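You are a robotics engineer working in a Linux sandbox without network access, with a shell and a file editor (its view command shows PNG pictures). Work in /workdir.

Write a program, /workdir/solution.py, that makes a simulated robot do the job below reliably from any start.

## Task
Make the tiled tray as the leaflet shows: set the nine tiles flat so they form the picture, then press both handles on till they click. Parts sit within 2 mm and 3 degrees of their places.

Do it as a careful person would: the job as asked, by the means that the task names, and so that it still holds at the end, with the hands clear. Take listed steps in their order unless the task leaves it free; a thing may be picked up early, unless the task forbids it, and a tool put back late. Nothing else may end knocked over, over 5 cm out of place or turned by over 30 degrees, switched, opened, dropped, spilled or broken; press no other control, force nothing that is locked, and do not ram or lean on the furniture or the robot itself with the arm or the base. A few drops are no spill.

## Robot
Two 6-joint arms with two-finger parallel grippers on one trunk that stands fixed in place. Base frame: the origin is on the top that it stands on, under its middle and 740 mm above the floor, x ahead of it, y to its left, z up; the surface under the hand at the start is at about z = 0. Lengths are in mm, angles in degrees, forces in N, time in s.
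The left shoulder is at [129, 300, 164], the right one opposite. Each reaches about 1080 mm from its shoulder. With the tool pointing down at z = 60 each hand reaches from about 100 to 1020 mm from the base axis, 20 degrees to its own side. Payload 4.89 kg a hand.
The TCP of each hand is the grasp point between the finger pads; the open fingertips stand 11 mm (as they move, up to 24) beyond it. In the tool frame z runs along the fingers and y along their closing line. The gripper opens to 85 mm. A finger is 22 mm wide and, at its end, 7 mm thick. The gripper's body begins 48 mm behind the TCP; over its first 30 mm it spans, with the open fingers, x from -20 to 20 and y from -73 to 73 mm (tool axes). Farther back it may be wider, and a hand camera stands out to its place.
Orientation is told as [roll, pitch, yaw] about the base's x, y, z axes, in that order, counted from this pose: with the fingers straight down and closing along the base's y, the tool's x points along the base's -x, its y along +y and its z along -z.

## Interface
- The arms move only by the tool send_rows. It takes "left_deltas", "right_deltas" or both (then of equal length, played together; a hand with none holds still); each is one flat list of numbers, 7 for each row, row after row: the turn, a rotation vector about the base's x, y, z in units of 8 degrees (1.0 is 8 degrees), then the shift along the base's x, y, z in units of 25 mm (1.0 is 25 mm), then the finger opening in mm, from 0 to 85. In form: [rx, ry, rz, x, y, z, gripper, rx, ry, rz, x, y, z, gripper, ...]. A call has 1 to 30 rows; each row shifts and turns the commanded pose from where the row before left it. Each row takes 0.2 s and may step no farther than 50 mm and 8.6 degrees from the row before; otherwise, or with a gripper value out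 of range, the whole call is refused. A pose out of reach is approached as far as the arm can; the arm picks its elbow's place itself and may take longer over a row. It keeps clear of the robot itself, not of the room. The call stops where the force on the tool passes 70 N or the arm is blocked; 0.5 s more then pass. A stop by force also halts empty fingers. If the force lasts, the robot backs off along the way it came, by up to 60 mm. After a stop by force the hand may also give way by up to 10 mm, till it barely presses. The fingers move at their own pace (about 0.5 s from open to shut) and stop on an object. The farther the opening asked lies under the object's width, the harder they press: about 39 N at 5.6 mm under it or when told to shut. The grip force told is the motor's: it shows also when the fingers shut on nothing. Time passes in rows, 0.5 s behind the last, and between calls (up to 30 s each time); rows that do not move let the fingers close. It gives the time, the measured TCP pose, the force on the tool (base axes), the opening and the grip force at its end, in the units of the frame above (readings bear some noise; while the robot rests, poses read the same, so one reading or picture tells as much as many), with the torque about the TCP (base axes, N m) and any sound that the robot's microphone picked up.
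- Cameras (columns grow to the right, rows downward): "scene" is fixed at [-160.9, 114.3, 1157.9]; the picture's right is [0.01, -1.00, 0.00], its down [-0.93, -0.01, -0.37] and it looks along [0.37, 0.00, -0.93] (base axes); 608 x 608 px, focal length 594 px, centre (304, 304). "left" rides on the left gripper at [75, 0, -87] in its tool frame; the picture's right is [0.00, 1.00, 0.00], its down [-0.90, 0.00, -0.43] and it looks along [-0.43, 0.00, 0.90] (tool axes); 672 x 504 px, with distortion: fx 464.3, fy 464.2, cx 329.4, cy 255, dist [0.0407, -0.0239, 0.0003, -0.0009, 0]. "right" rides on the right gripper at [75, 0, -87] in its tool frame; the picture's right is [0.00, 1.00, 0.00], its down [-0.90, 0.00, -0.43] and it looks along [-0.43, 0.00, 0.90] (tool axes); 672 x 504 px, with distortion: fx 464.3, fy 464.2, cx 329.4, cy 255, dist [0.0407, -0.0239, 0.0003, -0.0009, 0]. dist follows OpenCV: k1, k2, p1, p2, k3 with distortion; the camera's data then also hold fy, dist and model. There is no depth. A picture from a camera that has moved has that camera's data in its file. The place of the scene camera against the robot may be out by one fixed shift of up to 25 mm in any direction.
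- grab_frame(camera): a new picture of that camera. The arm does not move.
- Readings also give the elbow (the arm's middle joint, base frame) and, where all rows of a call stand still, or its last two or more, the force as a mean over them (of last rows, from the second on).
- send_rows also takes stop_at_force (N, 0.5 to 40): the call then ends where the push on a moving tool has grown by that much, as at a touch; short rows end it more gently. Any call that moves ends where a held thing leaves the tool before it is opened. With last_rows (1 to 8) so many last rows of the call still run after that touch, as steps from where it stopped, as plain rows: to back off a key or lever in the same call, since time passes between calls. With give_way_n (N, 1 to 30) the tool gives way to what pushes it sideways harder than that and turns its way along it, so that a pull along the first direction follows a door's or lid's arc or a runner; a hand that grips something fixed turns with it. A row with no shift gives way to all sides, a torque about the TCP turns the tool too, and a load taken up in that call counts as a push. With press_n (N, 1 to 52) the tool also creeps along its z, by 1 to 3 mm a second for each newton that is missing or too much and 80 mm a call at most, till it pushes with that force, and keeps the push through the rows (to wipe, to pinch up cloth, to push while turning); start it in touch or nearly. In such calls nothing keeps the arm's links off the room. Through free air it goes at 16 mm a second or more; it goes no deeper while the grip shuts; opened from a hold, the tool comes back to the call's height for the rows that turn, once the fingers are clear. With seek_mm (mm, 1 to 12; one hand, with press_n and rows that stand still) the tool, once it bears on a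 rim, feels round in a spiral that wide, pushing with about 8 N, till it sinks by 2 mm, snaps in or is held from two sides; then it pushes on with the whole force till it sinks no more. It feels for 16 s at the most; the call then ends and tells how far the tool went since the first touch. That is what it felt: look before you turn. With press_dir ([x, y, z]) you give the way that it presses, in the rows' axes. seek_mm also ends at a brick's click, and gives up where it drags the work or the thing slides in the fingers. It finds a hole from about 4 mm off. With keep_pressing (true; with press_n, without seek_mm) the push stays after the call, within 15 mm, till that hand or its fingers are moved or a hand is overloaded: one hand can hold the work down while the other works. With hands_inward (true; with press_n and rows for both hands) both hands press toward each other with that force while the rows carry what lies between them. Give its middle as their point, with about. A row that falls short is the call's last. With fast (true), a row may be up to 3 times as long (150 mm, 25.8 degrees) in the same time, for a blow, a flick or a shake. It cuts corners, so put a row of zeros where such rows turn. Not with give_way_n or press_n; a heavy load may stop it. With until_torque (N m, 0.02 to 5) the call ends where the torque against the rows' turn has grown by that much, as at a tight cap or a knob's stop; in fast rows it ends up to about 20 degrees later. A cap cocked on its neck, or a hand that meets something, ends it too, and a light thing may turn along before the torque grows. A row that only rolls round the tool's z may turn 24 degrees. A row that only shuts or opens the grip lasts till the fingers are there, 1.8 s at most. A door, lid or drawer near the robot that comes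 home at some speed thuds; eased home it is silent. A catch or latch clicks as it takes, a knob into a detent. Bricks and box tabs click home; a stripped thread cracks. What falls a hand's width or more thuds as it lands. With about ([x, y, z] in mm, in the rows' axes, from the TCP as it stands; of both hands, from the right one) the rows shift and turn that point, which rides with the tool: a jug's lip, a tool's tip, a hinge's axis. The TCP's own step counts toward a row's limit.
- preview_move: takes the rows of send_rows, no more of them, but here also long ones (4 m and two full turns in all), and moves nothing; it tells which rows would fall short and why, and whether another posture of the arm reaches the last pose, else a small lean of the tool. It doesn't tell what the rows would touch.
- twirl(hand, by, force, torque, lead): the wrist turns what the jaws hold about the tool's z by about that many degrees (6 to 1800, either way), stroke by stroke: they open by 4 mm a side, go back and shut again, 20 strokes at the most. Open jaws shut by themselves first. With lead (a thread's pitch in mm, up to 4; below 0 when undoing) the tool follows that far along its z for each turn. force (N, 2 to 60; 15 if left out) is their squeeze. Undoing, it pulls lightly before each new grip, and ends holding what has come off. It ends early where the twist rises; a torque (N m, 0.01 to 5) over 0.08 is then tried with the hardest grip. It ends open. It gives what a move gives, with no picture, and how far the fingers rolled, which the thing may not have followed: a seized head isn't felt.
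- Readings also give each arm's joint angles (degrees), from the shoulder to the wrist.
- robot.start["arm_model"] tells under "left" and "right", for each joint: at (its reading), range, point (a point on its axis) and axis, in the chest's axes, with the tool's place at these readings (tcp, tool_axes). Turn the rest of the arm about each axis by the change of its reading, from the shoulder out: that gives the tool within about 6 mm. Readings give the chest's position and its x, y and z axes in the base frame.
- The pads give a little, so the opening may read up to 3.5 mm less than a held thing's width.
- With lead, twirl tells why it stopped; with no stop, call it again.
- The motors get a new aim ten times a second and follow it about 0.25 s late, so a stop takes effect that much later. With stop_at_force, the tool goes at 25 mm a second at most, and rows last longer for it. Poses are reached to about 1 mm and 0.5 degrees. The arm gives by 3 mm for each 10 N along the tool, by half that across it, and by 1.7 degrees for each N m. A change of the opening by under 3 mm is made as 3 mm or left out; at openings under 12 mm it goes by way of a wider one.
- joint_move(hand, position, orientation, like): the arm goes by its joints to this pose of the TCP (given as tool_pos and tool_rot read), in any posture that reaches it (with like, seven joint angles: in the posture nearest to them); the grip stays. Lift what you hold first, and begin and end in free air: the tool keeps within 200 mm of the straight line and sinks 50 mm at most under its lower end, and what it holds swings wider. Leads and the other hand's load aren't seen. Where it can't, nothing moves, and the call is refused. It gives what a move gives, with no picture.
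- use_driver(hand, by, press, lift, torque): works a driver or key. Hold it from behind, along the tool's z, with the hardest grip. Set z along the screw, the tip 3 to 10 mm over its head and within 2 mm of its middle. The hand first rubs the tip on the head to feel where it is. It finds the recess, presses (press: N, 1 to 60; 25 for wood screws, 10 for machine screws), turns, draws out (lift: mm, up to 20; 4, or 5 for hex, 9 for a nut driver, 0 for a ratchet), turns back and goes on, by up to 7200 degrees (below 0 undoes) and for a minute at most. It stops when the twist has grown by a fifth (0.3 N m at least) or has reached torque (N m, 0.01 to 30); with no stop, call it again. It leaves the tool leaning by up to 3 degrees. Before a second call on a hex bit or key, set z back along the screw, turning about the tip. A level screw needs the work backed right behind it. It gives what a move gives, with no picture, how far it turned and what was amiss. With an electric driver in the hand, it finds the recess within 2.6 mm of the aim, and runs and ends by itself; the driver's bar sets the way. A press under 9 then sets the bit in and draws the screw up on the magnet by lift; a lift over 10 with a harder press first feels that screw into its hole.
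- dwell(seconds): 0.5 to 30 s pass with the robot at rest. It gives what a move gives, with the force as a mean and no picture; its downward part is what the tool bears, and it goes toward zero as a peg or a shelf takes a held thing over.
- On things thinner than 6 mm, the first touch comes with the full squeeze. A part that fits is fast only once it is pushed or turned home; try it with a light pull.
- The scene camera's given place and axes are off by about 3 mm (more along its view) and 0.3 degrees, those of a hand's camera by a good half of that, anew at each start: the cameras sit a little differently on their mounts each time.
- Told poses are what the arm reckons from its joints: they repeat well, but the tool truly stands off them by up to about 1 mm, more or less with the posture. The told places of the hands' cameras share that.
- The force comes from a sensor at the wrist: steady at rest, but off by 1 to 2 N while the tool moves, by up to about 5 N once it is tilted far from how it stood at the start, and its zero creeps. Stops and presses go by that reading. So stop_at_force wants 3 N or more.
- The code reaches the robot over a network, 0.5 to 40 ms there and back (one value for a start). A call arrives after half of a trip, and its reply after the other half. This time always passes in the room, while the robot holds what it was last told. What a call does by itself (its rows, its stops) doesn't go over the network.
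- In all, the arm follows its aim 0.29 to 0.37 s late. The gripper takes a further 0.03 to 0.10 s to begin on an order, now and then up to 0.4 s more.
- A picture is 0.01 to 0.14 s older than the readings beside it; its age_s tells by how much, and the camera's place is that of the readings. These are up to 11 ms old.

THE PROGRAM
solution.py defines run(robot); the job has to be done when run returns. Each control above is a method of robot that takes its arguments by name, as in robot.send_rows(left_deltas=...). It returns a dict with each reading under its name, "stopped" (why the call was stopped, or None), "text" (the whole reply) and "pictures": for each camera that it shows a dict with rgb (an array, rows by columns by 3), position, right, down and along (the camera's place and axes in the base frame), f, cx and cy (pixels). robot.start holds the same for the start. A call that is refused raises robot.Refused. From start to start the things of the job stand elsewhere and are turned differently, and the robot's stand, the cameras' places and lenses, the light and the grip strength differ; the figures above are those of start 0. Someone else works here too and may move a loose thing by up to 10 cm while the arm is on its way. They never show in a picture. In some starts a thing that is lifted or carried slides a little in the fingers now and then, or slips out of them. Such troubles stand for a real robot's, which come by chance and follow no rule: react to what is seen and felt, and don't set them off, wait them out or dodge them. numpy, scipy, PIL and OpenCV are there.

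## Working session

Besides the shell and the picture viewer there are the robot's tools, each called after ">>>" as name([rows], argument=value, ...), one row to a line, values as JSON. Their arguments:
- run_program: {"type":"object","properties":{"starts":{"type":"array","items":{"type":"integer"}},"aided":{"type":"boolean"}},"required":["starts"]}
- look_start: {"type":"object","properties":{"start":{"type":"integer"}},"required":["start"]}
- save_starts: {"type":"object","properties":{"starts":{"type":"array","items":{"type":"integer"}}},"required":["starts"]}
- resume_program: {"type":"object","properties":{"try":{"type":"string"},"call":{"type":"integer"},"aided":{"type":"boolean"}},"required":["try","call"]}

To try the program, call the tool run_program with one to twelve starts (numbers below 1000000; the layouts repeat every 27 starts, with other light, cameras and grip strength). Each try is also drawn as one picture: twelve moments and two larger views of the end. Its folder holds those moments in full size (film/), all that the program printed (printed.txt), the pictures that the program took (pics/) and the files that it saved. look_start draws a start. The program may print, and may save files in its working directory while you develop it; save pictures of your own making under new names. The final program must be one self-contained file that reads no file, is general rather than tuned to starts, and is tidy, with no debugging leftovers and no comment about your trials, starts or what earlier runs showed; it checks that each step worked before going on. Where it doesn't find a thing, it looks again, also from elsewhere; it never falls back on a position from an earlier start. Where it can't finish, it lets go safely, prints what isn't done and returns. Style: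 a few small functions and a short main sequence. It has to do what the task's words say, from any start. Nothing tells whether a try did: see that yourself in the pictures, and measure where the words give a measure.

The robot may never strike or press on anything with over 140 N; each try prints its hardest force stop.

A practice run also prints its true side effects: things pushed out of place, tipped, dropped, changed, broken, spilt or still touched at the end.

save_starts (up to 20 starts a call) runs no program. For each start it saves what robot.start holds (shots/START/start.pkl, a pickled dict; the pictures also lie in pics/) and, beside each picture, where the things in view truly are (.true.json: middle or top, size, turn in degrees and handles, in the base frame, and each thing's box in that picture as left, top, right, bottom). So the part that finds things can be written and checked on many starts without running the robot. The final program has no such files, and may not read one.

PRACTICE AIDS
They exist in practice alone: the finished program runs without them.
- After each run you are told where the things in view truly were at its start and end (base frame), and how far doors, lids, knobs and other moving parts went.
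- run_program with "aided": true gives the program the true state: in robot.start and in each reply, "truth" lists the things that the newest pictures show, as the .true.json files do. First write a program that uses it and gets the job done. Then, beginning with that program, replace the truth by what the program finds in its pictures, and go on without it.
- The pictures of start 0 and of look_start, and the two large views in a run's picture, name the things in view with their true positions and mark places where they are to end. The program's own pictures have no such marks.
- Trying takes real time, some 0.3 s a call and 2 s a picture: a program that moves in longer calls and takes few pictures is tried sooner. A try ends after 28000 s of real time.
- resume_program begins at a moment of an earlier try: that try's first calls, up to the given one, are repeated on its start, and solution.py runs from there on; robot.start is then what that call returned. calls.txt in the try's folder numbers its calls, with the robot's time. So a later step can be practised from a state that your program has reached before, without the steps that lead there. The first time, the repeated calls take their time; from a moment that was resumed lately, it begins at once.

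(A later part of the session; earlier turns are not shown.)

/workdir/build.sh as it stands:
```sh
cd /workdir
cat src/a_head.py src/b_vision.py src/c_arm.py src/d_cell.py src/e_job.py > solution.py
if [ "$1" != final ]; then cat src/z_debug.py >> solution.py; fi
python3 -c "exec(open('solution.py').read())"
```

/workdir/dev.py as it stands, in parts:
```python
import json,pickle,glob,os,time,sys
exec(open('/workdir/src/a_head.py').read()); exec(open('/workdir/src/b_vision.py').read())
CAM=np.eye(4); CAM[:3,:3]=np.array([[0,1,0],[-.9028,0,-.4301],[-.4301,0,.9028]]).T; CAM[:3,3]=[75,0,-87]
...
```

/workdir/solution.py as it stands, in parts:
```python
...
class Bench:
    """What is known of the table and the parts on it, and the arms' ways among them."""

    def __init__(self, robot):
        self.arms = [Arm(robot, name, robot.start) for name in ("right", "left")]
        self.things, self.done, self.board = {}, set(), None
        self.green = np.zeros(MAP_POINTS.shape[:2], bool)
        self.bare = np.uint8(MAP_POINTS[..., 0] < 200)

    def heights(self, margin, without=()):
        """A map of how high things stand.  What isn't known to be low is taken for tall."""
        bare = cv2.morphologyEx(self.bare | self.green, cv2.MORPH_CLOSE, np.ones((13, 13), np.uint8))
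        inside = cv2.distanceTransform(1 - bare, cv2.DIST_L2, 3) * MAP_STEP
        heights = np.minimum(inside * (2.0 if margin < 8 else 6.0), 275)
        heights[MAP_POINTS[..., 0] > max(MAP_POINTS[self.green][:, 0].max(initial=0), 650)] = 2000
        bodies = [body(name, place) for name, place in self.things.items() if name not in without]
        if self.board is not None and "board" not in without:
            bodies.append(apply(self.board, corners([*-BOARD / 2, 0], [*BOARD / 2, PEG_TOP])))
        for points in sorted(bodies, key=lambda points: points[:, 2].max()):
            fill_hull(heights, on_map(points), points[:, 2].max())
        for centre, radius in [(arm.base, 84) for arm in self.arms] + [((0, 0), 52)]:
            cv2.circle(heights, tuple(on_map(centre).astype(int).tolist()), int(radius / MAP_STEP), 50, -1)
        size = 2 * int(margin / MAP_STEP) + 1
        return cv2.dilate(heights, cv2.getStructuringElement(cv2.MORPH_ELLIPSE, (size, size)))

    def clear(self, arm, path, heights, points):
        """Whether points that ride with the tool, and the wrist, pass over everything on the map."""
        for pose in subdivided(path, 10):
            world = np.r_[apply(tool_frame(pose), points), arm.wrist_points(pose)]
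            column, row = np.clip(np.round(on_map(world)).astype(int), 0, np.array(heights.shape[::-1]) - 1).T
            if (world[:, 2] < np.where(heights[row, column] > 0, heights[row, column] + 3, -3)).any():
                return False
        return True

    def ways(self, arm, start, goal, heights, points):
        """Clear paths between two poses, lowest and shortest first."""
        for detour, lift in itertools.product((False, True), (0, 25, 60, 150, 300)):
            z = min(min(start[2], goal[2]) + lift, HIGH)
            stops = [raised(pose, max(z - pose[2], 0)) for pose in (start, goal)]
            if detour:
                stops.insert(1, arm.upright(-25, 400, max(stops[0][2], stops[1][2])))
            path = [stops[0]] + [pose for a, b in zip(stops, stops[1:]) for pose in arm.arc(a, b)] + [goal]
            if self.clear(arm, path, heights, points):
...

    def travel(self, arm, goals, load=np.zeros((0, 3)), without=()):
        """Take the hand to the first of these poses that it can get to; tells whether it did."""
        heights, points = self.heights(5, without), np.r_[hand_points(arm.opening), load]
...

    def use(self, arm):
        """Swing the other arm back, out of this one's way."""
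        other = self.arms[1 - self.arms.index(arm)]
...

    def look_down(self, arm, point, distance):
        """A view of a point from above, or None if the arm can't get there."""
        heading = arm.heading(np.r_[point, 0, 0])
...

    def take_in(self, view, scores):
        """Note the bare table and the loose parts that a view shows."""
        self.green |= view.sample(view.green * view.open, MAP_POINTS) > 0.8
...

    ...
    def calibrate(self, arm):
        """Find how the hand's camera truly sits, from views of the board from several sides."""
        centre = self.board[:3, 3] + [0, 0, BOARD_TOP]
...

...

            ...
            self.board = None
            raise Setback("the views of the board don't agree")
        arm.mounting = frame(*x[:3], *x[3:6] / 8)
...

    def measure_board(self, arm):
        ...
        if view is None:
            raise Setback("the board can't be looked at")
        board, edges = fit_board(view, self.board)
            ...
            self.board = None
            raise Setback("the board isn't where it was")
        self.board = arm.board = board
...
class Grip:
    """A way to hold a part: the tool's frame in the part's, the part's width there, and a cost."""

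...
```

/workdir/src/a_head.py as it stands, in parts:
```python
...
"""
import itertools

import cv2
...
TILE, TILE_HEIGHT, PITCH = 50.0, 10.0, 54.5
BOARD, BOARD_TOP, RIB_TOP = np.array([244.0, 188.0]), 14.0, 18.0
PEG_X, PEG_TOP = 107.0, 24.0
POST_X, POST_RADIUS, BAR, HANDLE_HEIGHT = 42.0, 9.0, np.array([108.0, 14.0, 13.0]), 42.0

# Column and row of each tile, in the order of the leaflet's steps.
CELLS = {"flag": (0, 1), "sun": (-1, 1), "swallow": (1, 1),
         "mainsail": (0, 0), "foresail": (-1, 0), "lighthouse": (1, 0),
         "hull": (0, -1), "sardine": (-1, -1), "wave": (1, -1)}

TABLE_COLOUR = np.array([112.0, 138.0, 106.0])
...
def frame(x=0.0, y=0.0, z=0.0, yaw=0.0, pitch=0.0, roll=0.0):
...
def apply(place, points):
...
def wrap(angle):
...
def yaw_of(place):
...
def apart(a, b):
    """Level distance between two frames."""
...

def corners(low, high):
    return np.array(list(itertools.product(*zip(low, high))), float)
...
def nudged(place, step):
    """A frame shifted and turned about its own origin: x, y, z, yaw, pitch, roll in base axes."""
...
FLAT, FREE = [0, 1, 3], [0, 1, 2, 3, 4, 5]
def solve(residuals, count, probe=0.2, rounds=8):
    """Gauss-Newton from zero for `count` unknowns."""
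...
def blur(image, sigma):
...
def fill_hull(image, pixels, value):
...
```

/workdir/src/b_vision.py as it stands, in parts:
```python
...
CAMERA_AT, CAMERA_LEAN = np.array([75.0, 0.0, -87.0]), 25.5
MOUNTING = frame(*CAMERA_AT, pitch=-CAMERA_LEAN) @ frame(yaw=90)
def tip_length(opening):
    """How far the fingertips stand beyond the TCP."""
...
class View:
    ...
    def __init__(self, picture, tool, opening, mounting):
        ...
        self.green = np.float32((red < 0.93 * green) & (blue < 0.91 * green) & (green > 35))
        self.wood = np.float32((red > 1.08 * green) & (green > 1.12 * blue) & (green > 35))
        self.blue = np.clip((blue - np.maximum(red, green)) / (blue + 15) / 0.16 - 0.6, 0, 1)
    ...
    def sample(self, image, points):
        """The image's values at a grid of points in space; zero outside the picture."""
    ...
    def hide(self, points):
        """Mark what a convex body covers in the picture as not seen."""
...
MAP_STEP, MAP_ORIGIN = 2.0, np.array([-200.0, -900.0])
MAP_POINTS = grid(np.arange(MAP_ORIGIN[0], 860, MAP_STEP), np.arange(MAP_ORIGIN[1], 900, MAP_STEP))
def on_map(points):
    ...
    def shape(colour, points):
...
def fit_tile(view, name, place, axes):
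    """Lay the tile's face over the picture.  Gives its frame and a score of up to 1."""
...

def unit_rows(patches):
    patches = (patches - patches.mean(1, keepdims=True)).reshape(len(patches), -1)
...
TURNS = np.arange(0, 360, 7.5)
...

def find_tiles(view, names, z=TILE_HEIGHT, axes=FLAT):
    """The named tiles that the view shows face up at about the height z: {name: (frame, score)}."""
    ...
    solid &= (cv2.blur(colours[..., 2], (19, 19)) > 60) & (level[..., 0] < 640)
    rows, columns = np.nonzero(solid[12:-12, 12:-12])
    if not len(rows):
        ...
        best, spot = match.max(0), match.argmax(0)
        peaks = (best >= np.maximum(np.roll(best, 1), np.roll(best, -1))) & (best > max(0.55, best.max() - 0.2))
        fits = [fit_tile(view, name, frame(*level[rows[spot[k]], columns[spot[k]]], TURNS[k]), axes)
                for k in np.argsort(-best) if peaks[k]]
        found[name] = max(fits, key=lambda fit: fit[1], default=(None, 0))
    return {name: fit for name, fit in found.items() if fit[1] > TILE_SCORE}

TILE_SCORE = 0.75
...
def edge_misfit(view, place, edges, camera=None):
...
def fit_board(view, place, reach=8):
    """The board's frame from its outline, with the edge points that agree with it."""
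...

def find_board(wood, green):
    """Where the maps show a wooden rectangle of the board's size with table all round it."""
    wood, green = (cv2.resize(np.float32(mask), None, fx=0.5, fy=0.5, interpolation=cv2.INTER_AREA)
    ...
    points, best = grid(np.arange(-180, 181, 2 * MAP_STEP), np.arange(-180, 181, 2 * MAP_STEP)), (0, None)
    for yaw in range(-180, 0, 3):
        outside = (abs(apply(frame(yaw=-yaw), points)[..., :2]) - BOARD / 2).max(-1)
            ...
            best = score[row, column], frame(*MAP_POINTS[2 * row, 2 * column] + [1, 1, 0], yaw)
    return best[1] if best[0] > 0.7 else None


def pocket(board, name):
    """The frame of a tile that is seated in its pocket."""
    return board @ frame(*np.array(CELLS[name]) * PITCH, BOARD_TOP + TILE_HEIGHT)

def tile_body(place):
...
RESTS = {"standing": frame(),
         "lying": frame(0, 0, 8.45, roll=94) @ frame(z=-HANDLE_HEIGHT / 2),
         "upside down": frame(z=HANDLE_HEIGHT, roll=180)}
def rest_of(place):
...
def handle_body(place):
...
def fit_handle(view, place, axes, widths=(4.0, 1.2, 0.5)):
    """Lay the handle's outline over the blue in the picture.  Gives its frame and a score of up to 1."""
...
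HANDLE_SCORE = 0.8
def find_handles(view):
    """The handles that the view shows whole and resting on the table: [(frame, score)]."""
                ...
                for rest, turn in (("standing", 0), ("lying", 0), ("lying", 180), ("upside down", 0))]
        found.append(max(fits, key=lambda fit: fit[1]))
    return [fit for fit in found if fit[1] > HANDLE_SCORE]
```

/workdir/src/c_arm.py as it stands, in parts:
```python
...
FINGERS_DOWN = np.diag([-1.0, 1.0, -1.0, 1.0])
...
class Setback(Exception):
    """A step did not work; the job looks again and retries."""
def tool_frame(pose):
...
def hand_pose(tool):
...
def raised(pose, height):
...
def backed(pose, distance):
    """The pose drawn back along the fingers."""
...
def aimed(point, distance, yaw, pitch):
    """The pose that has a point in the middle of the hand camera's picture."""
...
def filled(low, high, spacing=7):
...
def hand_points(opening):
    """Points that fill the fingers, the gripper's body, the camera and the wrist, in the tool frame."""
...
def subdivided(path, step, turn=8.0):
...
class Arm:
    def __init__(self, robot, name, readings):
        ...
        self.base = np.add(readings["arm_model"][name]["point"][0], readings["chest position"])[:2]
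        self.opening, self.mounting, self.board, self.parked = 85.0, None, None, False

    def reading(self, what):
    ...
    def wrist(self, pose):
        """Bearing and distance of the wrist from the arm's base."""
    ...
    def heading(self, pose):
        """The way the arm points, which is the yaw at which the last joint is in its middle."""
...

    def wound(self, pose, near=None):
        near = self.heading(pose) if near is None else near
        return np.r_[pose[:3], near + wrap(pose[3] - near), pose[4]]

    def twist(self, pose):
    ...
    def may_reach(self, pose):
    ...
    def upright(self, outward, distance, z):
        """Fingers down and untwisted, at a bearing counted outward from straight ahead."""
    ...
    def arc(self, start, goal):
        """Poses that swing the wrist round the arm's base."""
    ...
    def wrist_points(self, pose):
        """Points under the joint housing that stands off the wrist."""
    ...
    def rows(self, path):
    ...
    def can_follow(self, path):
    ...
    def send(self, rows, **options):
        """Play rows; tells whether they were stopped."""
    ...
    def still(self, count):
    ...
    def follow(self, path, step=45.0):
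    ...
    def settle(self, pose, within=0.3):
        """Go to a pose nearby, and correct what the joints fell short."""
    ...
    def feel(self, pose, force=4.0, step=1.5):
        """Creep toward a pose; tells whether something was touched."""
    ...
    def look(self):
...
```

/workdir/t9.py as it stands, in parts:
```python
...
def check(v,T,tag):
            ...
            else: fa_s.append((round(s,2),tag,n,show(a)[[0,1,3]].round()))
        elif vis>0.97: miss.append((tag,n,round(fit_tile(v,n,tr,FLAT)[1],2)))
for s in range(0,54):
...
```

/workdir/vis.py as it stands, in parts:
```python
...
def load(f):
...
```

View /workdir/runs/009_start0/film.png

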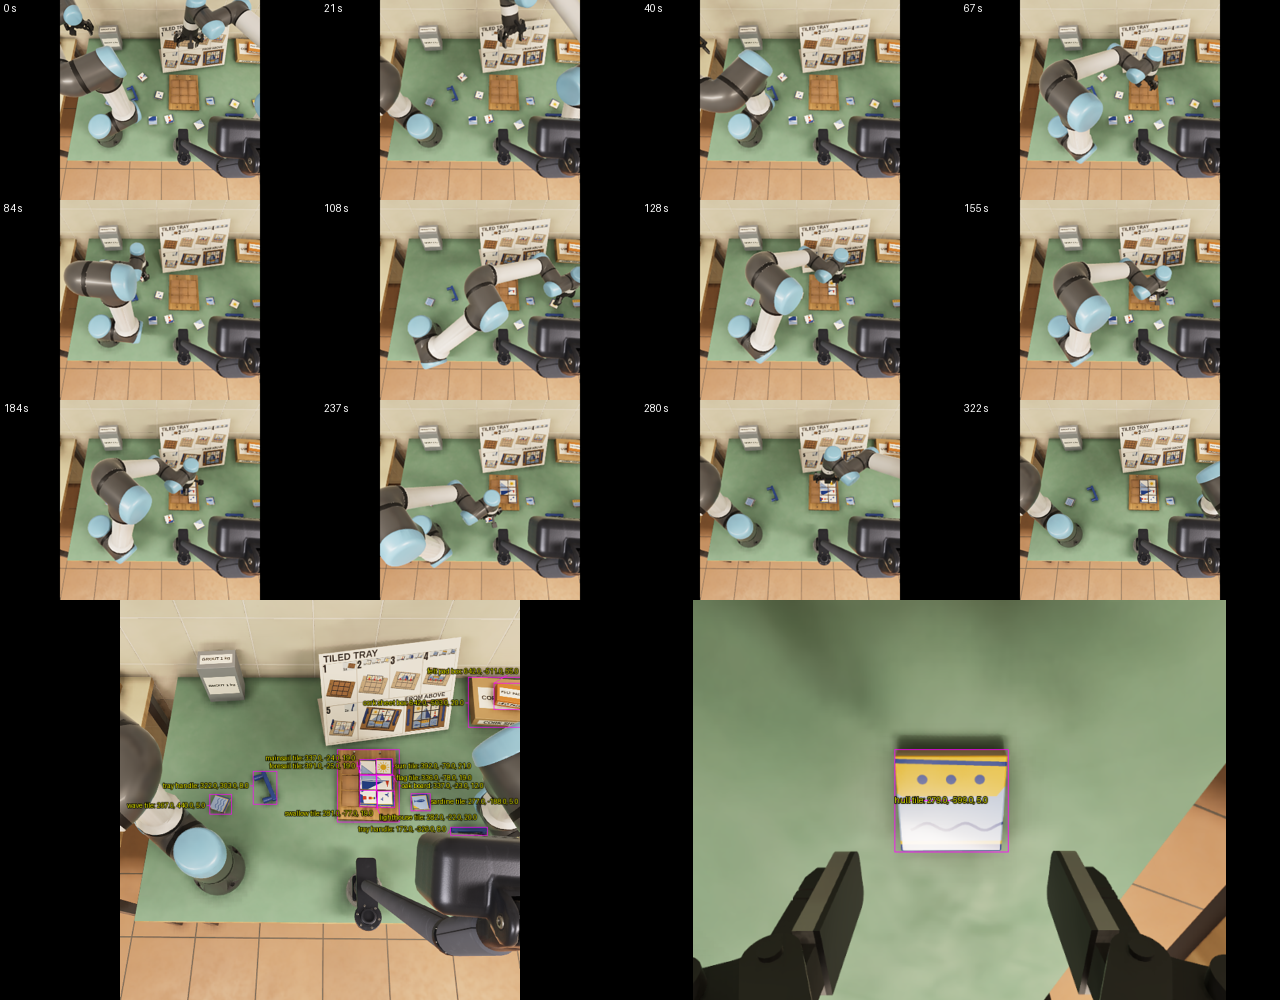

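```bash
cd /workdir && python3 - <<'E'
p='src/a_head.py'; s=open(p).read()
s=s.replace('''# Column and row of each tile, in the order of the leaflet's steps.
CELLS = {"flag": (0, 1), "sun": (-1, 1), "swallow": (1, 1),
         "mainsail": (0, 0), "foresail": (-1, 0), "lighthouse": (1, 0),
         "hull": (0, -1), "sardine": (-1, -1), "wave": (1, -1)}
''','''# Column and row of each tile.  The rows go in the leaflet's order, each with its ends first,
# which leaves the fingers the most room.
CELLS = {"sun": (-1, 1), "swallow": (1, 1), "flag": (0, 1),
         "foresail": (-1, 0), "lighthouse": (1, 0), "mainsail": (0, 0),
         "sardine": (-1, -1), "wave": (1, -1), "hull": (0, -1)}
HANDLES = ["first handle", "second handle"]
PARTS = [*CELLS, *HANDLES]
''')
s=s.replace('''def corners(low, high):''','''def near(a, b, distance, angle):
    return apart(a, b) < distance and abs(wrap(yaw_of(a) - yaw_of(b))) < angle


def corners(low, high):''')
s=s.replace("import itertools\n","import collections\nimport itertools\n")
open(p,'w').write(s)

p='src/b_vision.py'; s=open(p).read()
s=s.replace("(red > 1.08 * green) & (green > 1.12 * blue)","(red > 1.08 * green) & (green > 1.18 * blue)")
a=s.index('def find_tiles('); b=s.index('    rows, columns = np.nonzero(solid')
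s=s[:a]+'''def find_tiles(view, names):
    """The named tiles that the view shows face up: {name: (frame, score)}."""
    level = MAP_POINTS + [0, 0, TILE_HEIGHT]
    colours = blur(view.sample(view.rgb, level), 0.6)
    red, _, blue = cv2.split(cv2.blur(colours, (19, 19)))
    solid = cv2.blur(view.sample(view.open * (1 - view.green), level), (19, 19)) > 0.93
    solid &= (blue > np.maximum(red / 2, 60)) & (level[..., 0] < 640)
'''+s[b:]
s=s.replace('''        fits = [fit_tile(view, name, frame(*level[rows[spot[k]], columns[spot[k]]], TURNS[k]), axes)
                for k in np.argsort(-best) if peaks[k]]
        found[name] = max(fits, key=lambda fit: fit[1], default=(None, 0))
''','''        fits = [fit_tile(view, name, frame(*level[rows[spot[k]], columns[spot[k]]], TURNS[k]), FLAT)
                for k in [k for k in np.argsort(-best) if peaks[k]][:4]]
        found[name] = fit_any_tile(view, name, max(fits, key=score_of)[0]) if fits else (None, 0)
''')
s=s.replace("max(0.55, best.max() - 0.2)","max(0.6, best.max() - 0.15)")
s=s.replace('''def unit_rows(patches):''','''def score_of(fit):
    return fit[1]


def fit_any_tile(view, name, place):
    """As fit_tile, at the height and tilt expected unless the picture clearly shows others."""
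    flat, score = fit_tile(view, name, place, FLAT)
    if not 0.3 < score < 0.93:
        return flat, score
    free, better = fit_tile(view, name, flat, FREE)
    return (free, better) if better > score + 0.08 and -5 < free[2, 3] - place[2, 3] < 45 else (flat, score)


def unit_rows(patches):''')
s=s.replace("max(fits, key=lambda fit: fit[1])","max(fits, key=score_of)")
open(p,'w').write(s)

p='src/c_arm.py'; s=open(p).read()
s=s.replace("self.opening, self.mounting, self.board, self.parked = 85.0, None, None, False",
"self.opening, self.mounting, self.load, self.parked = 85.0, None, None, False")
s=s.replace("def wound(self, pose, near=None):\n        near = self.heading(pose) if near is None else near\n        return np.r_[pose[:3], near + wrap(pose[3] - near), pose[4]]",
"def wound(self, pose, yaw=None):\n        \"\"\"The same pose with its yaw counted from another one, by default from the arm's heading.\"\"\"\n        yaw = self.heading(pose) if yaw is None else yaw\n        return np.r_[pose[:3], yaw + wrap(pose[3] - yaw), pose[4]]")
open(p,'w').write(s)
E
cat > src/d_cell.py <<'E'
# ---------------------------------------------------------------- the bench

HIGH = 370.0

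# Bearings outward from straight ahead, and distances from an arm's base, to look down from.
SURVEY = [(30, 320), (-15, 340), (-45, 520), (-70, 320)]
WIDER_SURVEY = [(70, 300), (20, 540), (-15, 520), (-45, 250), (-60, 640), (-85, 450), (-95, 280)]

# What a hand holds: the part, the tool's frame in the part's, its width, and the pose it was taken in.
Load = collections.namedtuple("Load", "name held width origin")


def body(name, place):
    return handle_body(place) if name in HANDLES else tile_body(place)


def board_body(place):
    return apply(place, corners([*-BOARD / 2, 0], [*BOARD / 2, PEG_TOP]))


def middle(name, place):
    return place @ frame(z=HANDLE_HEIGHT / 2) if name in HANDLES else place


def load_points(name, held):
    """Points that fill a held part, in the tool frame."""
    if name in HANDLES:
        return apply(np.linalg.inv(held), filled((-54, -9, 0), (54, 9, HANDLE_HEIGHT), 14))
    return apply(np.linalg.inv(held), filled((-25, -25, -TILE_HEIGHT), (25, 25, 0), 12.5))


def fit_part(view, name, place):
    """A part's frame near the one expected, or None if the view doesn't show it there."""
    if name in HANDLES:
        found, score = fit_handle(view, place, FLAT)
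        return found if score > HANDLE_SCORE else None
    found, score = fit_any_tile(view, name, place)
    return found if score > (0.55 if near(found, place, 6, 4) else TILE_SCORE) else None


class Bench:
    """What is known of the table and the parts on it, and the arms' ways among them."""

    def __init__(self, robot):
        self.arms = [Arm(robot, name, robot.start) for name in ("right", "left")]
        self.loose = {}      # frames of the parts that lie about
        self.fitted = {}     # frames of the parts that are in place, in the board's frame
        self.lost = {}       # frames at which parts or the board were last seen, where that is in doubt
        self.board, self.measured_by = None, None
        self.green = np.zeros(MAP_POINTS.shape[:2], bool)
        self.bare = np.uint8(MAP_POINTS[..., 0] < 200)

    def heights(self, margin, without=()):
        """A map of how high things stand.  What isn't known to be low is taken for tall."""
        bare = cv2.morphologyEx(self.bare | self.green, cv2.MORPH_CLOSE, np.ones((13, 13), np.uint8))
        inside = cv2.distanceTransform(1 - bare, cv2.DIST_L2, 3) * MAP_STEP
        heights = np.minimum(inside * (2.0 if margin < 8 else 6.0), 275)
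        heights[MAP_POINTS[..., 0] > max(MAP_POINTS[self.green][:, 0].max(initial=0), 650)] = 2000
        bodies = {name: body(name, place) for name, place in self.loose.items()}
        if self.board is not None:
            bodies.update({name: body(name, self.board @ seat) for name, seat in self.fitted.items()},
                          board=board_body(self.board))
        for name in sorted(bodies.keys() - without, key=lambda name: bodies[name][:, 2].max()):
            fill_hull(heights, on_map(bodies[name]), bodies[name][:, 2].max())
        for centre, radius in [(arm.base, 84) for arm in self.arms] + [((0, 0), 52)]:
            cv2.circle(heights, tuple(on_map(centre).astype(int).tolist()), int(radius / MAP_STEP), 50, -1)
        size = 2 * int(margin / MAP_STEP) + 1
        return cv2.dilate(heights, cv2.getStructuringElement(cv2.MORPH_ELLIPSE, (size, size)))

    def mark_bare(self, points):
        around = points[:, None] + corners((-30, -30, 0), (30, 30, 0))
        fill_hull(self.bare, on_map(around.reshape(-1, 3)), 1)

    def clear(self, arm, path, heights, points):
        """Whether points that ride with the tool, and the wrist, pass over everything on the map."""
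        for pose in subdivided(path, 10):
            world = np.r_[apply(tool_frame(pose), points), arm.wrist_points(pose)]
            column, row = np.clip(np.round(on_map(world)).astype(int), 0, np.array(heights.shape[::-1]) - 1).T
            if (world[:, 2] < np.where(heights[row, column] > 0, heights[row, column] + 3, -3)).any():
                return False
        return True

    def ways(self, arm, start, goal, heights, points):
        """Clear paths between two poses, lowest and shortest first."""
        for detour, lift in itertools.product((False, True), (0, 25, 60, 150, 300)):
            z = min(min(start[2], goal[2]) + lift, HIGH)
            stops = [raised(pose, max(z - pose[2], 0)) for pose in (start, goal)]
            if detour:
                stops.insert(1, arm.upright(-25, 400, max(stops[0][2], stops[1][2])))
            path = [stops[0]] + [pose for a, b in zip(stops, stops[1:]) for pose in arm.arc(a, b)] + [goal]
            if self.clear(arm, path, heights, points):
                yield path

    def travel(self, arm, goals):
        """Take the hand to the first of these poses that it can get to; tells whether it did."""
        heights, points = self.heights(5), hand_points(arm.opening)
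        if arm.load:
            points = np.r_[hand_points(arm.load.width), load_points(arm.load.name, arm.load.held)]
        for goal in filter(arm.may_reach, goals):
            for path in self.ways(arm, arm.pose, arm.wound(goal), heights, points):
                if arm.can_follow(path):
                    arm.follow(path)
                    return True
        return False

    def park(self, arm):
        if not arm.parked:
            arm.parked = self.travel(arm, [arm.upright(outward, 480, HIGH) for outward in (125, 90, 50)])

    def use(self, arm):
        """Swing the other arm back, out of this one's way."""
        self.park(self.arms[1 - self.arms.index(arm)])

    def free_first(self):
        return sorted(self.arms, key=lambda arm: arm.parked)

    def look_down(self, arm, point, distance, turn=0):
        """A view of a point from above, or None if the arm can't get there."""
        heading, arm.opening = arm.heading(np.r_[point, 0, 0]) + turn, 85.0
        poses = [aimed(point, distance, heading + aside, pitch)
                 for pitch, aside in itertools.product((CAMERA_LEAN, 0), (0, -arm.side * 50, arm.side * 50))]
        if not any(map(arm.may_reach, poses)):
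            return None
        self.use(arm)
        return arm.look() if self.travel(arm, poses) else None

    def take_in(self, view, scores):
        """Note the bare table and the loose parts that a view shows."""
        self.green |= view.sample(view.green * view.open, MAP_POINTS) > 0.8
        for name, seat in self.fitted.items():
            if self.board is not None:
                view.hide(body(name, self.board @ seat))
        for name, (place, score) in find_tiles(view, CELLS.keys() - self.fitted).items():
            view.hide(tile_body(place))
            self.note(name, place, score, scores)
        handles = [name for name in HANDLES if name not in self.fitted]
        for place, score in find_handles(view) if handles else []:
            same = [name for name in handles if name in self.loose
                    and apart(middle(name, place), middle(name, self.loose[name])) < 40]
            unknown = [name for name in handles if name not in self.loose]
            self.note((same + unknown + sorted(handles, key=scores.__getitem__))[0], place, score, scores)

    def note(self, name, place, score, scores):
        if score > scores[name]:
            self.loose[name], scores[name] = place, score
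            self.mark_bare(body(name, place))

    def doubt(self, name):
        """Have a part, or the board, looked for again."""
        if name in self.loose:
            self.lost[name] = self.loose.pop(name)
        elif name in self.fitted:
            self.lost[name] = self.board @ self.fitted.pop(name)
        elif name == "board" and self.board is not None:
            self.lost[name], self.board, self.measured_by = self.board, None, None

    def missing(self):
        return ["board"] * (self.board is None) + [name for name in PARTS if name not in {**self.loose, **self.fitted}]

    def lookouts(self):
        """Arm, point, distance and turn for views: where things were last seen, then all over the table."""
        for name in self.missing():
            if name in self.lost:
                point = [*middle(name, self.lost[name])[:2, 3], 0]
                for arm, turn in itertools.product(self.free_first(), (0, 100)):
                    if name in self.missing():
                        yield arm, point, 430 if name == "board" else 300, turn
        for spots in SURVEY, WIDER_SURVEY:
            for arm, (outward, distance) in itertools.product(self.free_first(), spots):
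                if self.missing() or (spots is SURVEY and not self.lost):
                    yield arm, [*arm.upright(outward, distance, 0)[:2], 0], 460, 0

    def survey(self):
        """Look for whatever is missing."""
        scores, maps = collections.defaultdict(float), np.zeros((2, *self.green.shape), bool)
        for lookout in self.lookouts():
            view = self.look_down(*lookout)
            if view:
                maps |= [view.sample(mask * view.open, MAP_POINTS + [0, 0, BOARD_TOP]) > 0.6
                         for mask in (view.wood, view.green)]
                if self.board is None:
                    self.board = find_board(*maps, self.lost.get("board", frame(yaw=-90)))
                self.take_in(view, scores)
        if self.board is None:
            raise Setback("the board isn't to be seen")
        self.mark_bare(board_body(self.board))

    def calibrate(self, arm):
        """Find how the hand's camera truly sits, from views of the board from several sides."""
        centre = self.board[:3, 3] + [0, 0, BOARD_TOP]
        heading, views, arm.opening = arm.heading(np.r_[centre, 0, 0]), [], 85.0
        for distance, turn, pitch in (300, 0, 25), (290, 95, 25), (210, 140, 0), (210, 0, 5), (210, -140, 0), (290, -95, 25):
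            poses = [aimed(centre, distance + more, heading + turn * part, pitch) for more in (0, 60) for part in (1, 0.6)]
            if self.travel(arm, poses):
                views.append(arm.look())
        found = fit_mounting(views, self.board)
        if not found:
            self.doubt("board")
            raise Setback("the views of the board don't agree")
        (arm.mounting, self.board), self.measured_by = found, arm

    def measure_board(self, arm, turn=0):
        """Fix the board's place as this arm sees it from above, and give that view."""
        self.use(arm)
        if arm.mounting is None:
            self.calibrate(arm)
        view = self.look_down(arm, self.board[:3, 3], 310, turn)
        if view is None:
            raise Setback("the board can't be looked at")
        board, edges = fit_board(view, self.board)
        if len(np.unique(edges[1], axis=0)) < 3 or len(edges[0]) < 120:
            self.doubt("board")
            raise Setback("the board isn't where it was")
        self.board, self.measured_by = board, arm
        return view

    def inspect(self):
        """Check from above, from more sides if need be, that all fitted parts are in their places."""
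        unseen = dict(self.fitted)
        for turn in 0, 100, -100:
            view = self.measure_board(self.measured_by or self.free_first()[0], turn)
            places = {name: fit_part(view, name, self.board @ seat) for name, seat in unseen.items()}
            unseen = {name: unseen[name] for name, place in places.items()
                      if place is None or not near(place, self.board @ unseen[name], 1.9, 2.8)}
            if not unseen:
                return
        for name in unseen:
            self.doubt(name)
        raise Setback(f"out of place: {', '.join(unseen)}")


E
python3 - <<'E'
p='/workdir/src/b_vision.py'; s=open(p).read()
s=s.replace('''def find_board(wood, green):
    """Where the maps show a wooden rectangle of the board's size with table all round it."""''','''def fit_mounting(views, board):
    """The camera's frame in the tool's and the board's frame that suit all views, or None."""
    def unpack(x):
        return mounting @ frame(*x[:3], *x[3:6] / 8), nudged(board, [*x[6:8], 0, x[8] / 2, 0, 0])

    def misfit(x):
        mount, place = unpack(x)
        return np.concatenate([edge_misfit(view, place, edges, view.tool @ mount) for view, edges in shots])

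    mounting = MOUNTING
    for reach in 12, 4, 3:
        for view in views:
            view.camera = view.tool @ mounting
        shots = [(view, fit_board(view, board, reach)[1]) for view in views]
        if sum(len(edges[0]) > 40 for _, edges in shots) < 3:
            return None
        weights = 1
        for _ in range(3):
            x = solve(lambda x: np.r_[weights * misfit(x), 0.4 * x[:6]], 9)
            errors = misfit(x)
            weights = 1 / np.sqrt(1 + (errors / 0.5) ** 2)
        mounting, board = unpack(x)
    return (mounting, board) if np.percentile(abs(errors), 90) < 0.7 else None


def find_board(wood, green, like):
    """Where the maps show a wooden rectangle with table all round it, turned most like a given frame."""''')
s=s.replace("for yaw in range(-180, 0, 3):","for yaw in yaw_of(like) + np.arange(-90, 90, 3):")
s=s.replace("return best[1] if best[0] > 0.7 else None","return best[1] if best[0] > 0.75 else None")
s=s.replace('''def pocket(board, name):
    """The frame of a tile that is seated in its pocket."""
    return board @ frame(''','''def pocket(name):
    """The frame of a seated tile in the board's."""
    return frame(''')
open(p,'w').write(s)
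E
cat > src/e_job.py <<'E'
# ---------------------------------------------------------------- moving parts

LOOK_BACK, HOVER = 55.0, 25.0
LEANS = (0, 15, -15, 30, -30, 45, 55)


class Grip:
    """A way to hold a part: the tool's frame in the part's, the part's width there, and a cost."""

    def __init__(self, tool, width, cost=0.0):
        self.tool, self.width, self.cost = tool, width, cost
        self.opening = width + (14 if width > 30 else 20)


def grip_from_above(place, point, yaw, lean, width, cost):
    """The grip that puts the lowest corner of the fingertips at the height of a point."""
    tips = np.r_[point[:2], point[2] + 11 * abs(np.sin(np.radians(lean))), yaw, lean]
    return Grip(np.linalg.inv(place) @ tool_frame(backed(tips, tip_length(width))), width, cost)


def picks(bench, name, grips):
    """Arm, grip and pose for each way to take a part, best first and one arm after the other."""
    tight, roomy = bench.heights(3, [name]), bench.heights(12, [name])
    options = {arm: [] for arm in bench.arms}
    for arm, grip in itertools.product(bench.arms, grips):
        pick, points = arm.wound(hand_pose(bench.loose[name] @ grip.tool)), hand_points(grip.opening)
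        down = [backed(pick, LOOK_BACK), pick]
        if arm.may_reach(pick) and bench.clear(arm, down, tight, points):
            cost = grip.cost + 1.5 * (not bench.clear(arm, down, roomy, points)) + arm.parked
            cost += (arm.twist(pick) / 160) ** 4 + max(arm.wrist(pick)[1] - 700, 0) / 100
            options[arm].append((cost, arm, grip, pick))
    ranked = [sorted(some, key=lambda option: option[0]) for some in options.values() if some]
    return [option[1:] for some in sorted(ranked, key=lambda some: some[0][0]) for option in some]


def plan(bench, name, grips, goals, ground):
    """An arm, a grip and a goal that let a part be carried there and lowered onto a map of heights."""
    around, under_way = bench.heights(5), bench.heights(5, [name])
    for arm, grip, pick in picks(bench, name, grips):
        points = np.r_[hand_points(grip.opening), load_points(name, grip.tool)]
        puts = ((goal, arm.wound(hand_pose(goal @ grip.tool))) for goal in goals(arm, grip))
        puts = list(itertools.islice(((goal, put) for goal, put in puts if arm.may_reach(put)
                                      and bench.clear(arm, [put, raised(put, HOVER)], ground, points)), 6))
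        if not puts:
            continue
        bench.use(arm)
        ways = bench.ways(arm, arm.pose, backed(pick, LOOK_BACK), around, hand_points(grip.opening))
        there = next((way + [pick] for way in ways if arm.can_follow(way + [pick])), None)
        for goal, put in puts if there else []:
            for way in bench.ways(arm, backed(pick, 30), raised(put, HOVER), under_way, points):
                if arm.can_follow(there + way + [put]):
                    return arm, grip, goal
    return None


def pick_up(bench, arm, name, grip):
    """Look at the part from close by, grip it and lift it."""
    expected, arm.opening = bench.loose[name], grip.opening
    if not bench.travel(arm, [backed(hand_pose(expected @ grip.tool), LOOK_BACK)]):
        raise Setback(f"there is no way to the {name}")
    place = fit_part(arm.look(), name, expected)
    if place is None or not near(place, expected, 12, 8):
        raise Setback(f"the {name} isn't where it was")
    bench.loose[name] = place
    pose = arm.wound(hand_pose(place @ grip.tool), arm.pose[3])
    arm.settle(backed(pose, 14), within=0.6)
    if name in CELLS and place[2, 3] < TILE_HEIGHT + 1:
        clearance = apply(tool_frame(pose), hand_points(grip.opening))[:, 2].min()
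        touched = arm.feel(raised(pose, -clearance - 3), step=2)
        pose, error = raised(pose, arm.pose[2] + clearance - pose[2]), arm.pose[2] + clearance - pose[2]
        blocked = not touched or abs(error) > 2.5
    else:
        blocked = arm.feel(pose, step=2)
    if blocked:
        raise Setback(f"the fingers didn't come down beside the {name}")
    arm.settle(pose, within=0.4)
    arm.grip(grip.width - 8)
    if not -4.5 < arm.gap - grip.width < 2:
        raise Setback(f"the fingers didn't close on the {name}")
    arm.load = Load(name, np.linalg.inv(bench.loose.pop(name)) @ arm.tool, grip.width, arm.pose)
    arm.follow([backed(arm.pose, 30)], step=10)


def holds(arm):
    return arm.gap > arm.load.width - 5


def carry(bench, arm, goal):
    """Bring the held part over a goal."""
    if not bench.travel(arm, [raised(hand_pose(goal @ arm.load.held), HOVER)]):
        raise Setback(f"there is no way to carry the {arm.load.name}")
    if not holds(arm):
        raise Setback(f"the {arm.load.name} slipped out")


def let_go(bench, arm, rise):
    name, held, width, _ = arm.load
    bench.loose[name], arm.load = arm.tool @ np.linalg.inv(held), None
    arm.grip(width + 8)
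    arm.follow([backed(arm.pose, rise)], step=15)


def free_spots(bench, name, arm):
    """Places on the bare table that both suit this arm and leave room for the fingers, best first."""
    room = cv2.distanceTransform(np.uint8(bench.green & (bench.heights(3, [name]) == 0)), cv2.DIST_L2, 3) * MAP_STEP
    points, room = MAP_POINTS[::15, ::15, :2].reshape(-1, 2), room[::15, ::15].ravel()
    own, nearest = np.linalg.norm(points - arm.base, axis=1), [np.linalg.norm(points - a.base, axis=1) for a in bench.arms]
    good = (room > 48) & (np.min(nearest, 0) > 280) & (own < 750) & (points[:, 0] > 150)
    cost = np.linalg.norm(points - bench.loose[name][:2, 3], axis=1) / 400 + np.maximum(100 - room, 0) / 20 + own / 800
    return points[good][np.argsort(cost[good])][:40]


def set_down(bench, name, grips, rest, turns):
    """Move a part to a free spot, resting as told, with the tool turned by one of `turns` from the arm."""
    spots = {arm: free_spots(bench, name, arm) for arm in bench.arms}

    def goals(arm, grip):
        for spot, turn in itertools.product(spots[arm], turns):
            yaw = arm.heading(np.r_[spot, 0, 0, 0]) + turn - hand_pose(rest @ grip.tool)[3]
            yield frame(*spot, 0, yaw) @ rest

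    found = plan(bench, name, grips, goals, bench.heights(12, [name]))
    if not found:
        return False
    arm, grip, goal = found
    if arm.mounting is None:
        bench.calibrate(arm)
    pick_up(bench, arm, name, grip)
    carry(bench, arm, goal)
    arm.feel(raised(arm.pose, -HOVER - 7), step=2)
    let_go(bench, arm, LOOK_BACK)
    bench.loose[name] = goal
    return True


def bring_over(bench, name, grips, seats):
    """Carry a part over one of its seats on the board.  Gives the arm and that seat, or None."""
    found = plan(bench, name, grips, lambda arm, grip: [bench.board @ seat for seat in seats],
                 bench.heights(3, [name, "board", *CELLS.keys() & bench.fitted]))
    if not found:
        return None
    arm, grip, goal = found
    seat = np.linalg.inv(bench.board) @ goal
    if bench.measured_by is not arm:
        bench.measure_board(arm)
    pick_up(bench, arm, name, grip)
    carry(bench, arm, bench.board @ seat)
    return arm, seat


def take_aim(bench, arm, seat):
    """Look how the part sits in the fingers and where the board is.  Gives the pose that seats it."""
    view, name = arm.look(), arm.load.name
    place = fit_part(view, name, arm.tool @ np.linalg.inv(arm.load.held))
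    if place is None:
        raise Setback(f"the {name} has moved in the fingers")
    arm.load = arm.load._replace(held=np.linalg.inv(place) @ arm.tool)
    view.hide(body(name, place))
    bench.board = fit_board(view, bench.board, 3)[0]
    return arm.wound(hand_pose(bench.board @ seat @ arm.load.held), arm.pose[3])


# ---------------------------------------------------------------- setting tiles

def tile_grips(bench, name):
    """Upright grips on the tile's upper edge.  Where a finger will come over a neighbour, they are shallower."""
    place, grips = bench.loose[name], []
    for quarter in range(4):
        across = np.array([(0, 1), (1, 0)][quarter % 2])
        hemmed = any(CELLS[other] in (tuple(CELLS[name] + across), tuple(CELLS[name] - across))
                     for other in CELLS.keys() & bench.fitted)
        point = place[:3, 3] - [0, 0, 3.5 if hemmed else 5.3]
        grips.append(grip_from_above(place, point, yaw_of(place) + 90 * quarter, 0, TILE, 2 * hemmed))
    return grips


def bring_tile_out(bench, name):
    """Move a tile that no upright hand can take to its pocket out to a better spot."""
    place = bench.loose[name]
    grips = [grip_from_above(place, place[:3, 3] - [0, 0, 8.5], yaw_of(place) + 90 * quarter, lean, TILE, abs(lean) / 30)
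             for quarter, lean in itertools.product(range(4), LEANS)]
    if not set_down(bench, name, grips, frame(z=TILE_HEIGHT), (0, 45, -45, 135, -135)):
        raise Setback(f"no arm can take the {name}")


def tamp(bench, arm, name):
    """Feel on the tile's corners whether it lies flat, and rub it off the ribs if it doesn't."""
    place, arm.opening = bench.board @ pocket(name), 34.0
    poses = [np.r_[place[:3, 3] + [0, 0, tip_length(34)], yaw_of(place) + turn, 0] for turn in range(45, 360, 90)]
    poses.sort(key=lambda pose: abs(arm.wound(pose)[3] - arm.pose[3]))
    if not bench.travel(arm, [raised(pose, 14) for pose in poses]):
        raise Setback(f"there is no way to the {name}")
    pose = min((arm.wound(pose, arm.pose[3]) for pose in poses), key=lambda pose: abs(pose[3] - arm.pose[3]))
    for radius in 2, 3.5, 0:
        touched = arm.feel(raised(pose, -3))
        flat = touched and abs(arm.pose[2] - pose[2]) < 1.9
        print("  TAMP", name, touched, arm.pose - pose)
        if radius and touched and not flat:
            loop = [arm.pose + [radius * np.cos(turn), radius * np.sin(turn), 0, 0, 0] for turn in np.linspace(0, 9.4, 19)]
            arm.send(arm.rows([arm.pose, *loop, arm.pose]), press_n=5)
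        arm.follow([raised(pose, 10)])
        if flat or not touched:
            return flat
    return False


def set_tile(bench, name):
    seat = pocket(name)
    if near(bench.loose[name], bench.board @ seat, 8, 8):
        arm = bench.measured_by
    else:
        found = bring_over(bench, name, tile_grips(bench, name), [seat])
        if not found:
            return bring_tile_out(bench, name)
        arm = found[0]
        pose = take_aim(bench, arm, seat)
        arm.settle(raised(pose, 7))
        touched = arm.feel(raised(pose, -4), step=1)
        print("  DOWN", touched, arm.pose - pose, arm.reading("force"))
        if not touched or arm.pose[2] - pose[2] > 6:
            raise Setback(f"the {name} doesn't go into its pocket")
        let_go(bench, arm, 14)
    if not tamp(bench, arm, name):
        raise Setback(f"the {name} doesn't lie flat")
    arm.opening = 70.0
    arm.follow([raised(arm.pose, 30)])
    place = fit_part(arm.look(), name, bench.board @ seat)
    print("  SEAT", None if place is None else show(np.linalg.inv(bench.board @ seat) @ place))
    if place is None or not near(place, bench.board @ seat, 2, 3):
        raise Setback(f"the {name} isn't in its pocket")
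    del bench.loose[name]
    bench.fitted[name] = seat


# ---------------------------------------------------------------- fitting handles

def bar_grips(place, leans, offsets=(0,)):
    """Grips from above across the bar."""
    grips = []
    for offset, turn, lean in itertools.product(offsets, (0, 180), leans):
        point = apply(place, [offset, 0, HANDLE_HEIGHT - BAR[2] / 2])
        point[2] = max(point[2] - 9, 1.5)
        grips.append(grip_from_above(place, point, yaw_of(place) + turn, lean, BAR[1], abs(lean) / 30 + abs(offset) / 30))
    return grips


def post_grips():
    """Grips on a post of a lying handle, slanted so that they still clear the table once it stands."""
    tool = frame(roll=-70) @ frame(0, -12, 1.8 + tip_length(18), yaw=90) @ FINGERS_DOWN
    return [Grip(frame(x) @ tool, 2 * POST_RADIUS) for x in (POST_X, -POST_X)]


def bring_handle_out(bench, name):
    """Move a handle as it rests to a spot and a turn that suit the arm better."""
    place = bench.loose[name]
    if not set_down(bench, name, bar_grips(place, LEANS, (0, 22, -22)), RESTS[rest_of(place)], (90, -90, 45, -45, 0)):
        raise Setback(f"no arm can take the {name}")


def stand_up(bench, name):
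    if not set_down(bench, name, post_grips(), RESTS["standing"], (0, 25, -25, 50, -50)):
        bring_handle_out(bench, name)


def free_pegs(bench):
    """The frames on the board in which a handle would be home."""
    taken = [np.sign(seat[0, 3]) for name, seat in bench.fitted.items() if name in HANDLES]
    return [frame(end * PEG_X, 0, BOARD_TOP, turn) for end in (1, -1) if end not in taken for turn in (90, -90)]


def press_on(bench, name):
    found = bring_over(bench, name, bar_grips(bench.loose[name], [0]), free_pegs(bench))
    if not found:
        return bring_handle_out(bench, name)
    arm, seat = found
    pose = take_aim(bench, arm, seat)
    arm.settle(raised(pose, 12.5))
    touched = arm.feel(raised(pose, -2), step=1)
    print("  DOWN", touched, arm.pose - pose, arm.reading("force"), arm.readings.get("sound"))
    for force in 10, 20, 30, 40, 50:
        arm.send(arm.still(10), press_n=force)
        print("  PRESS", force, arm.pose - pose, arm.reading("force"), arm.reading("wrist_torque"), arm.readings.keys() - KEYS)
    let_go(bench, arm, 50)
    view = arm.look()
    for axes in FLAT, FREE:
        handle, score = fit_handle(view, bench.board @ seat, axes)
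        print("  SEAT", show(np.linalg.inv(bench.board @ seat) @ handle), round(score, 3))
    del bench.loose[name]
    bench.fitted[name] = seat


# ---------------------------------------------------------------- the job

ATTEMPTS = 8


def back_off(bench, arm):
    """Lift the hand clear.  What it still holds goes back to where it was taken from."""
    try:
        if arm.load and holds(arm):
            arm.follow([raised(arm.pose, HOVER)], step=10)
            bench.travel(arm, [raised(arm.load.origin, HOVER)])
            arm.feel(raised(arm.pose, -arm.pose[2]), step=3)
    except Setback as setback:
        print("Setback:", setback)
    if arm.load:
        let_go(bench, arm, LOOK_BACK)
    elif arm.pose[2] < 120:
        arm.grip(min(arm.gap + 12, 85))
        arm.follow([backed(arm.pose, LOOK_BACK)], step=15)


def advance(bench, name):
    """Do the next step for a part, or with none the last check."""
    if bench.missing():
        bench.survey()
    if bench.fitted and (name not in CELLS or bench.measured_by is None):
        bench.inspect()
    if name in bench.missing():
        raise Setback(f"the {name} isn't to be seen")
    if name in CELLS:
        set_tile(bench, name)
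    elif name:
        (press_on if rest_of(bench.loose[name]) == "standing" else stand_up)(bench, name)


def run(robot):
    bench, attempts, checked = Bench(robot), collections.Counter(), False
    for arm in bench.arms:
        arm.follow([raised(arm.pose, max(HIGH - arm.pose[2], 0))])
    while not checked:
        name = next((name for name in PARTS if name not in bench.fitted), None)
        attempts[name] += 1
        if attempts[name] > ATTEMPTS:
            break
        try:
            advance(bench, name)
            checked = name is None
        except Setback as setback:
            print("Setback:", setback)
            for arm in bench.arms:
                back_off(bench, arm)
            bench.doubt(name)
            bench.measured_by = None
    left = [name for name in PARTS if name not in bench.fitted]
    print("The tray is made." if checked else f"Not done: {', '.join(left) or 'the last check'}.")
E
cat > src/z_debug.py <<'E'


# ======== DEBUG
import time, pickle
np.set_printoptions(precision=2,suppress=True,linewidth=200)
KEYS={'stopped', 'text', 't', 'left_tool_pos', 'left_tool_rot', 'left_force', 'left_wrist_torque', 'left_finger_gap', 'left_grip_force', 'left_joint angles', 'left_elbow', 'right_tool_pos', 'right_tool_rot', 'right_force', 'right_wrist_torque', 'right_finger_gap', 'right_grip_force', 'right_joint angles', 'right_elbow', 'chest position', 'chest axes', 'pictures'}
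def show(T): return np.round(np.r_[T[:3,3],Rotation.from_matrix(T[:3,:3]).as_euler('xyz',degrees=True)[::-1]],2)
def report(bench):
    print('survey: looks',_count['look'],'board',None if bench.board is None else show(bench.board),'missing',bench.missing())
    for n,p in bench.loose.items(): print('  ',n,show(p))
    cv2.imwrite('map%03d.png'%_count['look'],np.uint8(np.dstack([np.clip(bench.heights(3)*3,0,255),bench.green*120,bench.bare*60])).transpose(1,0,2)[::-1,::-1])
_count={'prev':0,'look':0}
def _wrap(owner,name,fmt):
    f=getattr(owner,name) if owner else globals()[name]
    def g(*a,**k):
        r=f(*a,**k); s=fmt(r,*a,**k)
        if s: print(s)
        return r
    if owner: setattr(owner,name,g)
    else: globals()[name]=g
def _prev(r,arm,path): _count['prev']+=1
_wrap(Arm,'can_follow',_prev)
_look=Arm.look
def _dlook(arm):
    _count['look']+=1
    v=_look(arm)
    pickle.dump(dict(n=_count['look'],arm=arm.name,tool=arm.tool,gap=arm.gap,mounting=arm.mounting,load=tuple(arm.load) if arm.load else None),open('look%03d.pkl'%_count['look'],'wb'))
    return v
Arm.look=_dlook
_wrap(Bench,'survey',lambda r,b: report(b))
_wrap(None,'plan',lambda r,b,name,*a,**k: f"plan {name}: "+('none' if not r else f"{r[0].name} pick {hand_pose(b.loose[name]@r[1].tool)} put {hand_pose(r[2]@r[1].tool)}")+f" previews {_count['prev']} looks {_count['look']} t {max(x.readings['t'] for x in b.arms)} cpu {time.process_time():.0f}")
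_wrap(Bench,'calibrate',lambda r,b,arm: f"calibrated {arm.name} {show(np.linalg.inv(MOUNTING)@arm.mounting)} board {show(b.board)}")
_wrap(Bench,'measure_board',lambda r,b,arm,*a: f"  board by {arm.name} {show(b.board)} look {_count['look']}")
_wrap(None,'pick_up',lambda r,b,arm,name,grip: f"  picked {name} gap {arm.gap} dz {(arm.load.held-grip.tool)[:3,3]}")
def _fp(r,view,name,place):
    s=(fit_handle(view,r if r is not None else place,FLAT,(0.5,)) if name in HANDLES else fit_tile(view,name,r if r is not None else place,FLAT))[1]
    return f"    fit {name} look {_count['look']} {None if r is None else show(np.linalg.inv(place)@r)} {s:.2f}"
_wrap(None,'fit_part',_fp)
_aim=take_aim
def take_aim(bench,arm,seat):
    b=bench.board; r=_aim(bench,arm,seat); print('  aim board',show(np.linalg.inv(b)@bench.board)[[0,1,3]],'held',show(arm.load.held)); return r
def _send(r,arm,*a,**k):
    x=[l for l in arm.readings['text'].splitlines() if not l.startswith(('left','right','chest','t:')) and 'changed by as much as was asked' not in l]
    if x: return f"   !! t {arm.readings['t']} {arm.name} {arm.pose} gap {arm.gap} {x}"
_wrap(Arm,'send',_send)
E
cat > src/z_handles.py <<'E'
PARTS[:]=HANDLES
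E
sh build.sh && cp solution.py full.py && cat src/z_handles.py >> solution.py && sed -i 's/fit_tile(v,n,tr,FLAT)/fit_tile(v,n,tr,FLAT)/' t9.py && python3 t9.py
```

```text
58 [(0.59, 3, 'lighthouse', np.float32(1.0)), (0.82, (48, 'right'), 'hull', np.float32(0.94)), (0.85, (48, 'right'), 'sardine', np.float32(1.0)), (0.87, (50, 'right'), 'mainsail', np.float32(0.93)), (0.87, (51, 'left'), 'lighthouse', np.float32(1.0)), (0.87, 6, 'swallow', np.float32(1.0)), (0.87, 8, 'swallow', np.float32(1.0)), (0.88, (4, 'left'), 'swallow', np.float32(0.97)), (0.88, (9, 'right'), 'mainsail', np.float32(0.93)), (0.88, 4, 'foresail', np.float32(1.0)), (0.88, 5, 'flag', np.float32(1.0)), (0.88, 8, 'mainsail', np.float32(1.0)), (0.89, (9, 'right'), 'foresail', np.float32(1.0)), (0.89, (25, 'right'), 'swallow', np.float32(1.0)), (0.89, (51, 'right'), 'lighthouse', np.float32(1.0)), (0.89, 1, 'hull', np.float32(1.0)), (0.89, 2, 'hull', np.float32(1.0)), (0.89, 6, 'wave', np.float32(1.0)), (0.89, 7, 'swallow', np.float32(1.0)), (0.89, 7, 'sardine', np.float32(0.99)), (0.89, 8, 'wave', np.float32(1.0)), (0.9, (28, 'left'), 'mainsail', np.float32(1.0)), (0.9, (29, 'left'), 'mainsail', np.float32(0.97)), (0.9, (31, 'right'), 'swallow', np.float32(1.0)), (0.9, (39, 'left'), 'swallow', np.float32(0.9))]
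8
(0.54, (27, 'right'), 'foresail', array([605., 197., 174.]))
(0.54, 1, 'foresail', array([ 273., -735.,   39.]))
(0.48, (45, 'left'), 'foresail', array([547., 660.,   5.]))
(0.47, (7, 'right'), 'foresail', array([608.,  92., 167.]))
(0.46, (29, 'left'), 'foresail', array([601., 598., 130.]))
(0.46, (35, 'left'), 'foresail', array([604., 557.,   5.]))
(0.46, 2, 'foresail', array([236., -94.,  90.]))
(0.46, 5, 'foresail', array([139., 711., -83.]))
[]
310.7219922542572
```

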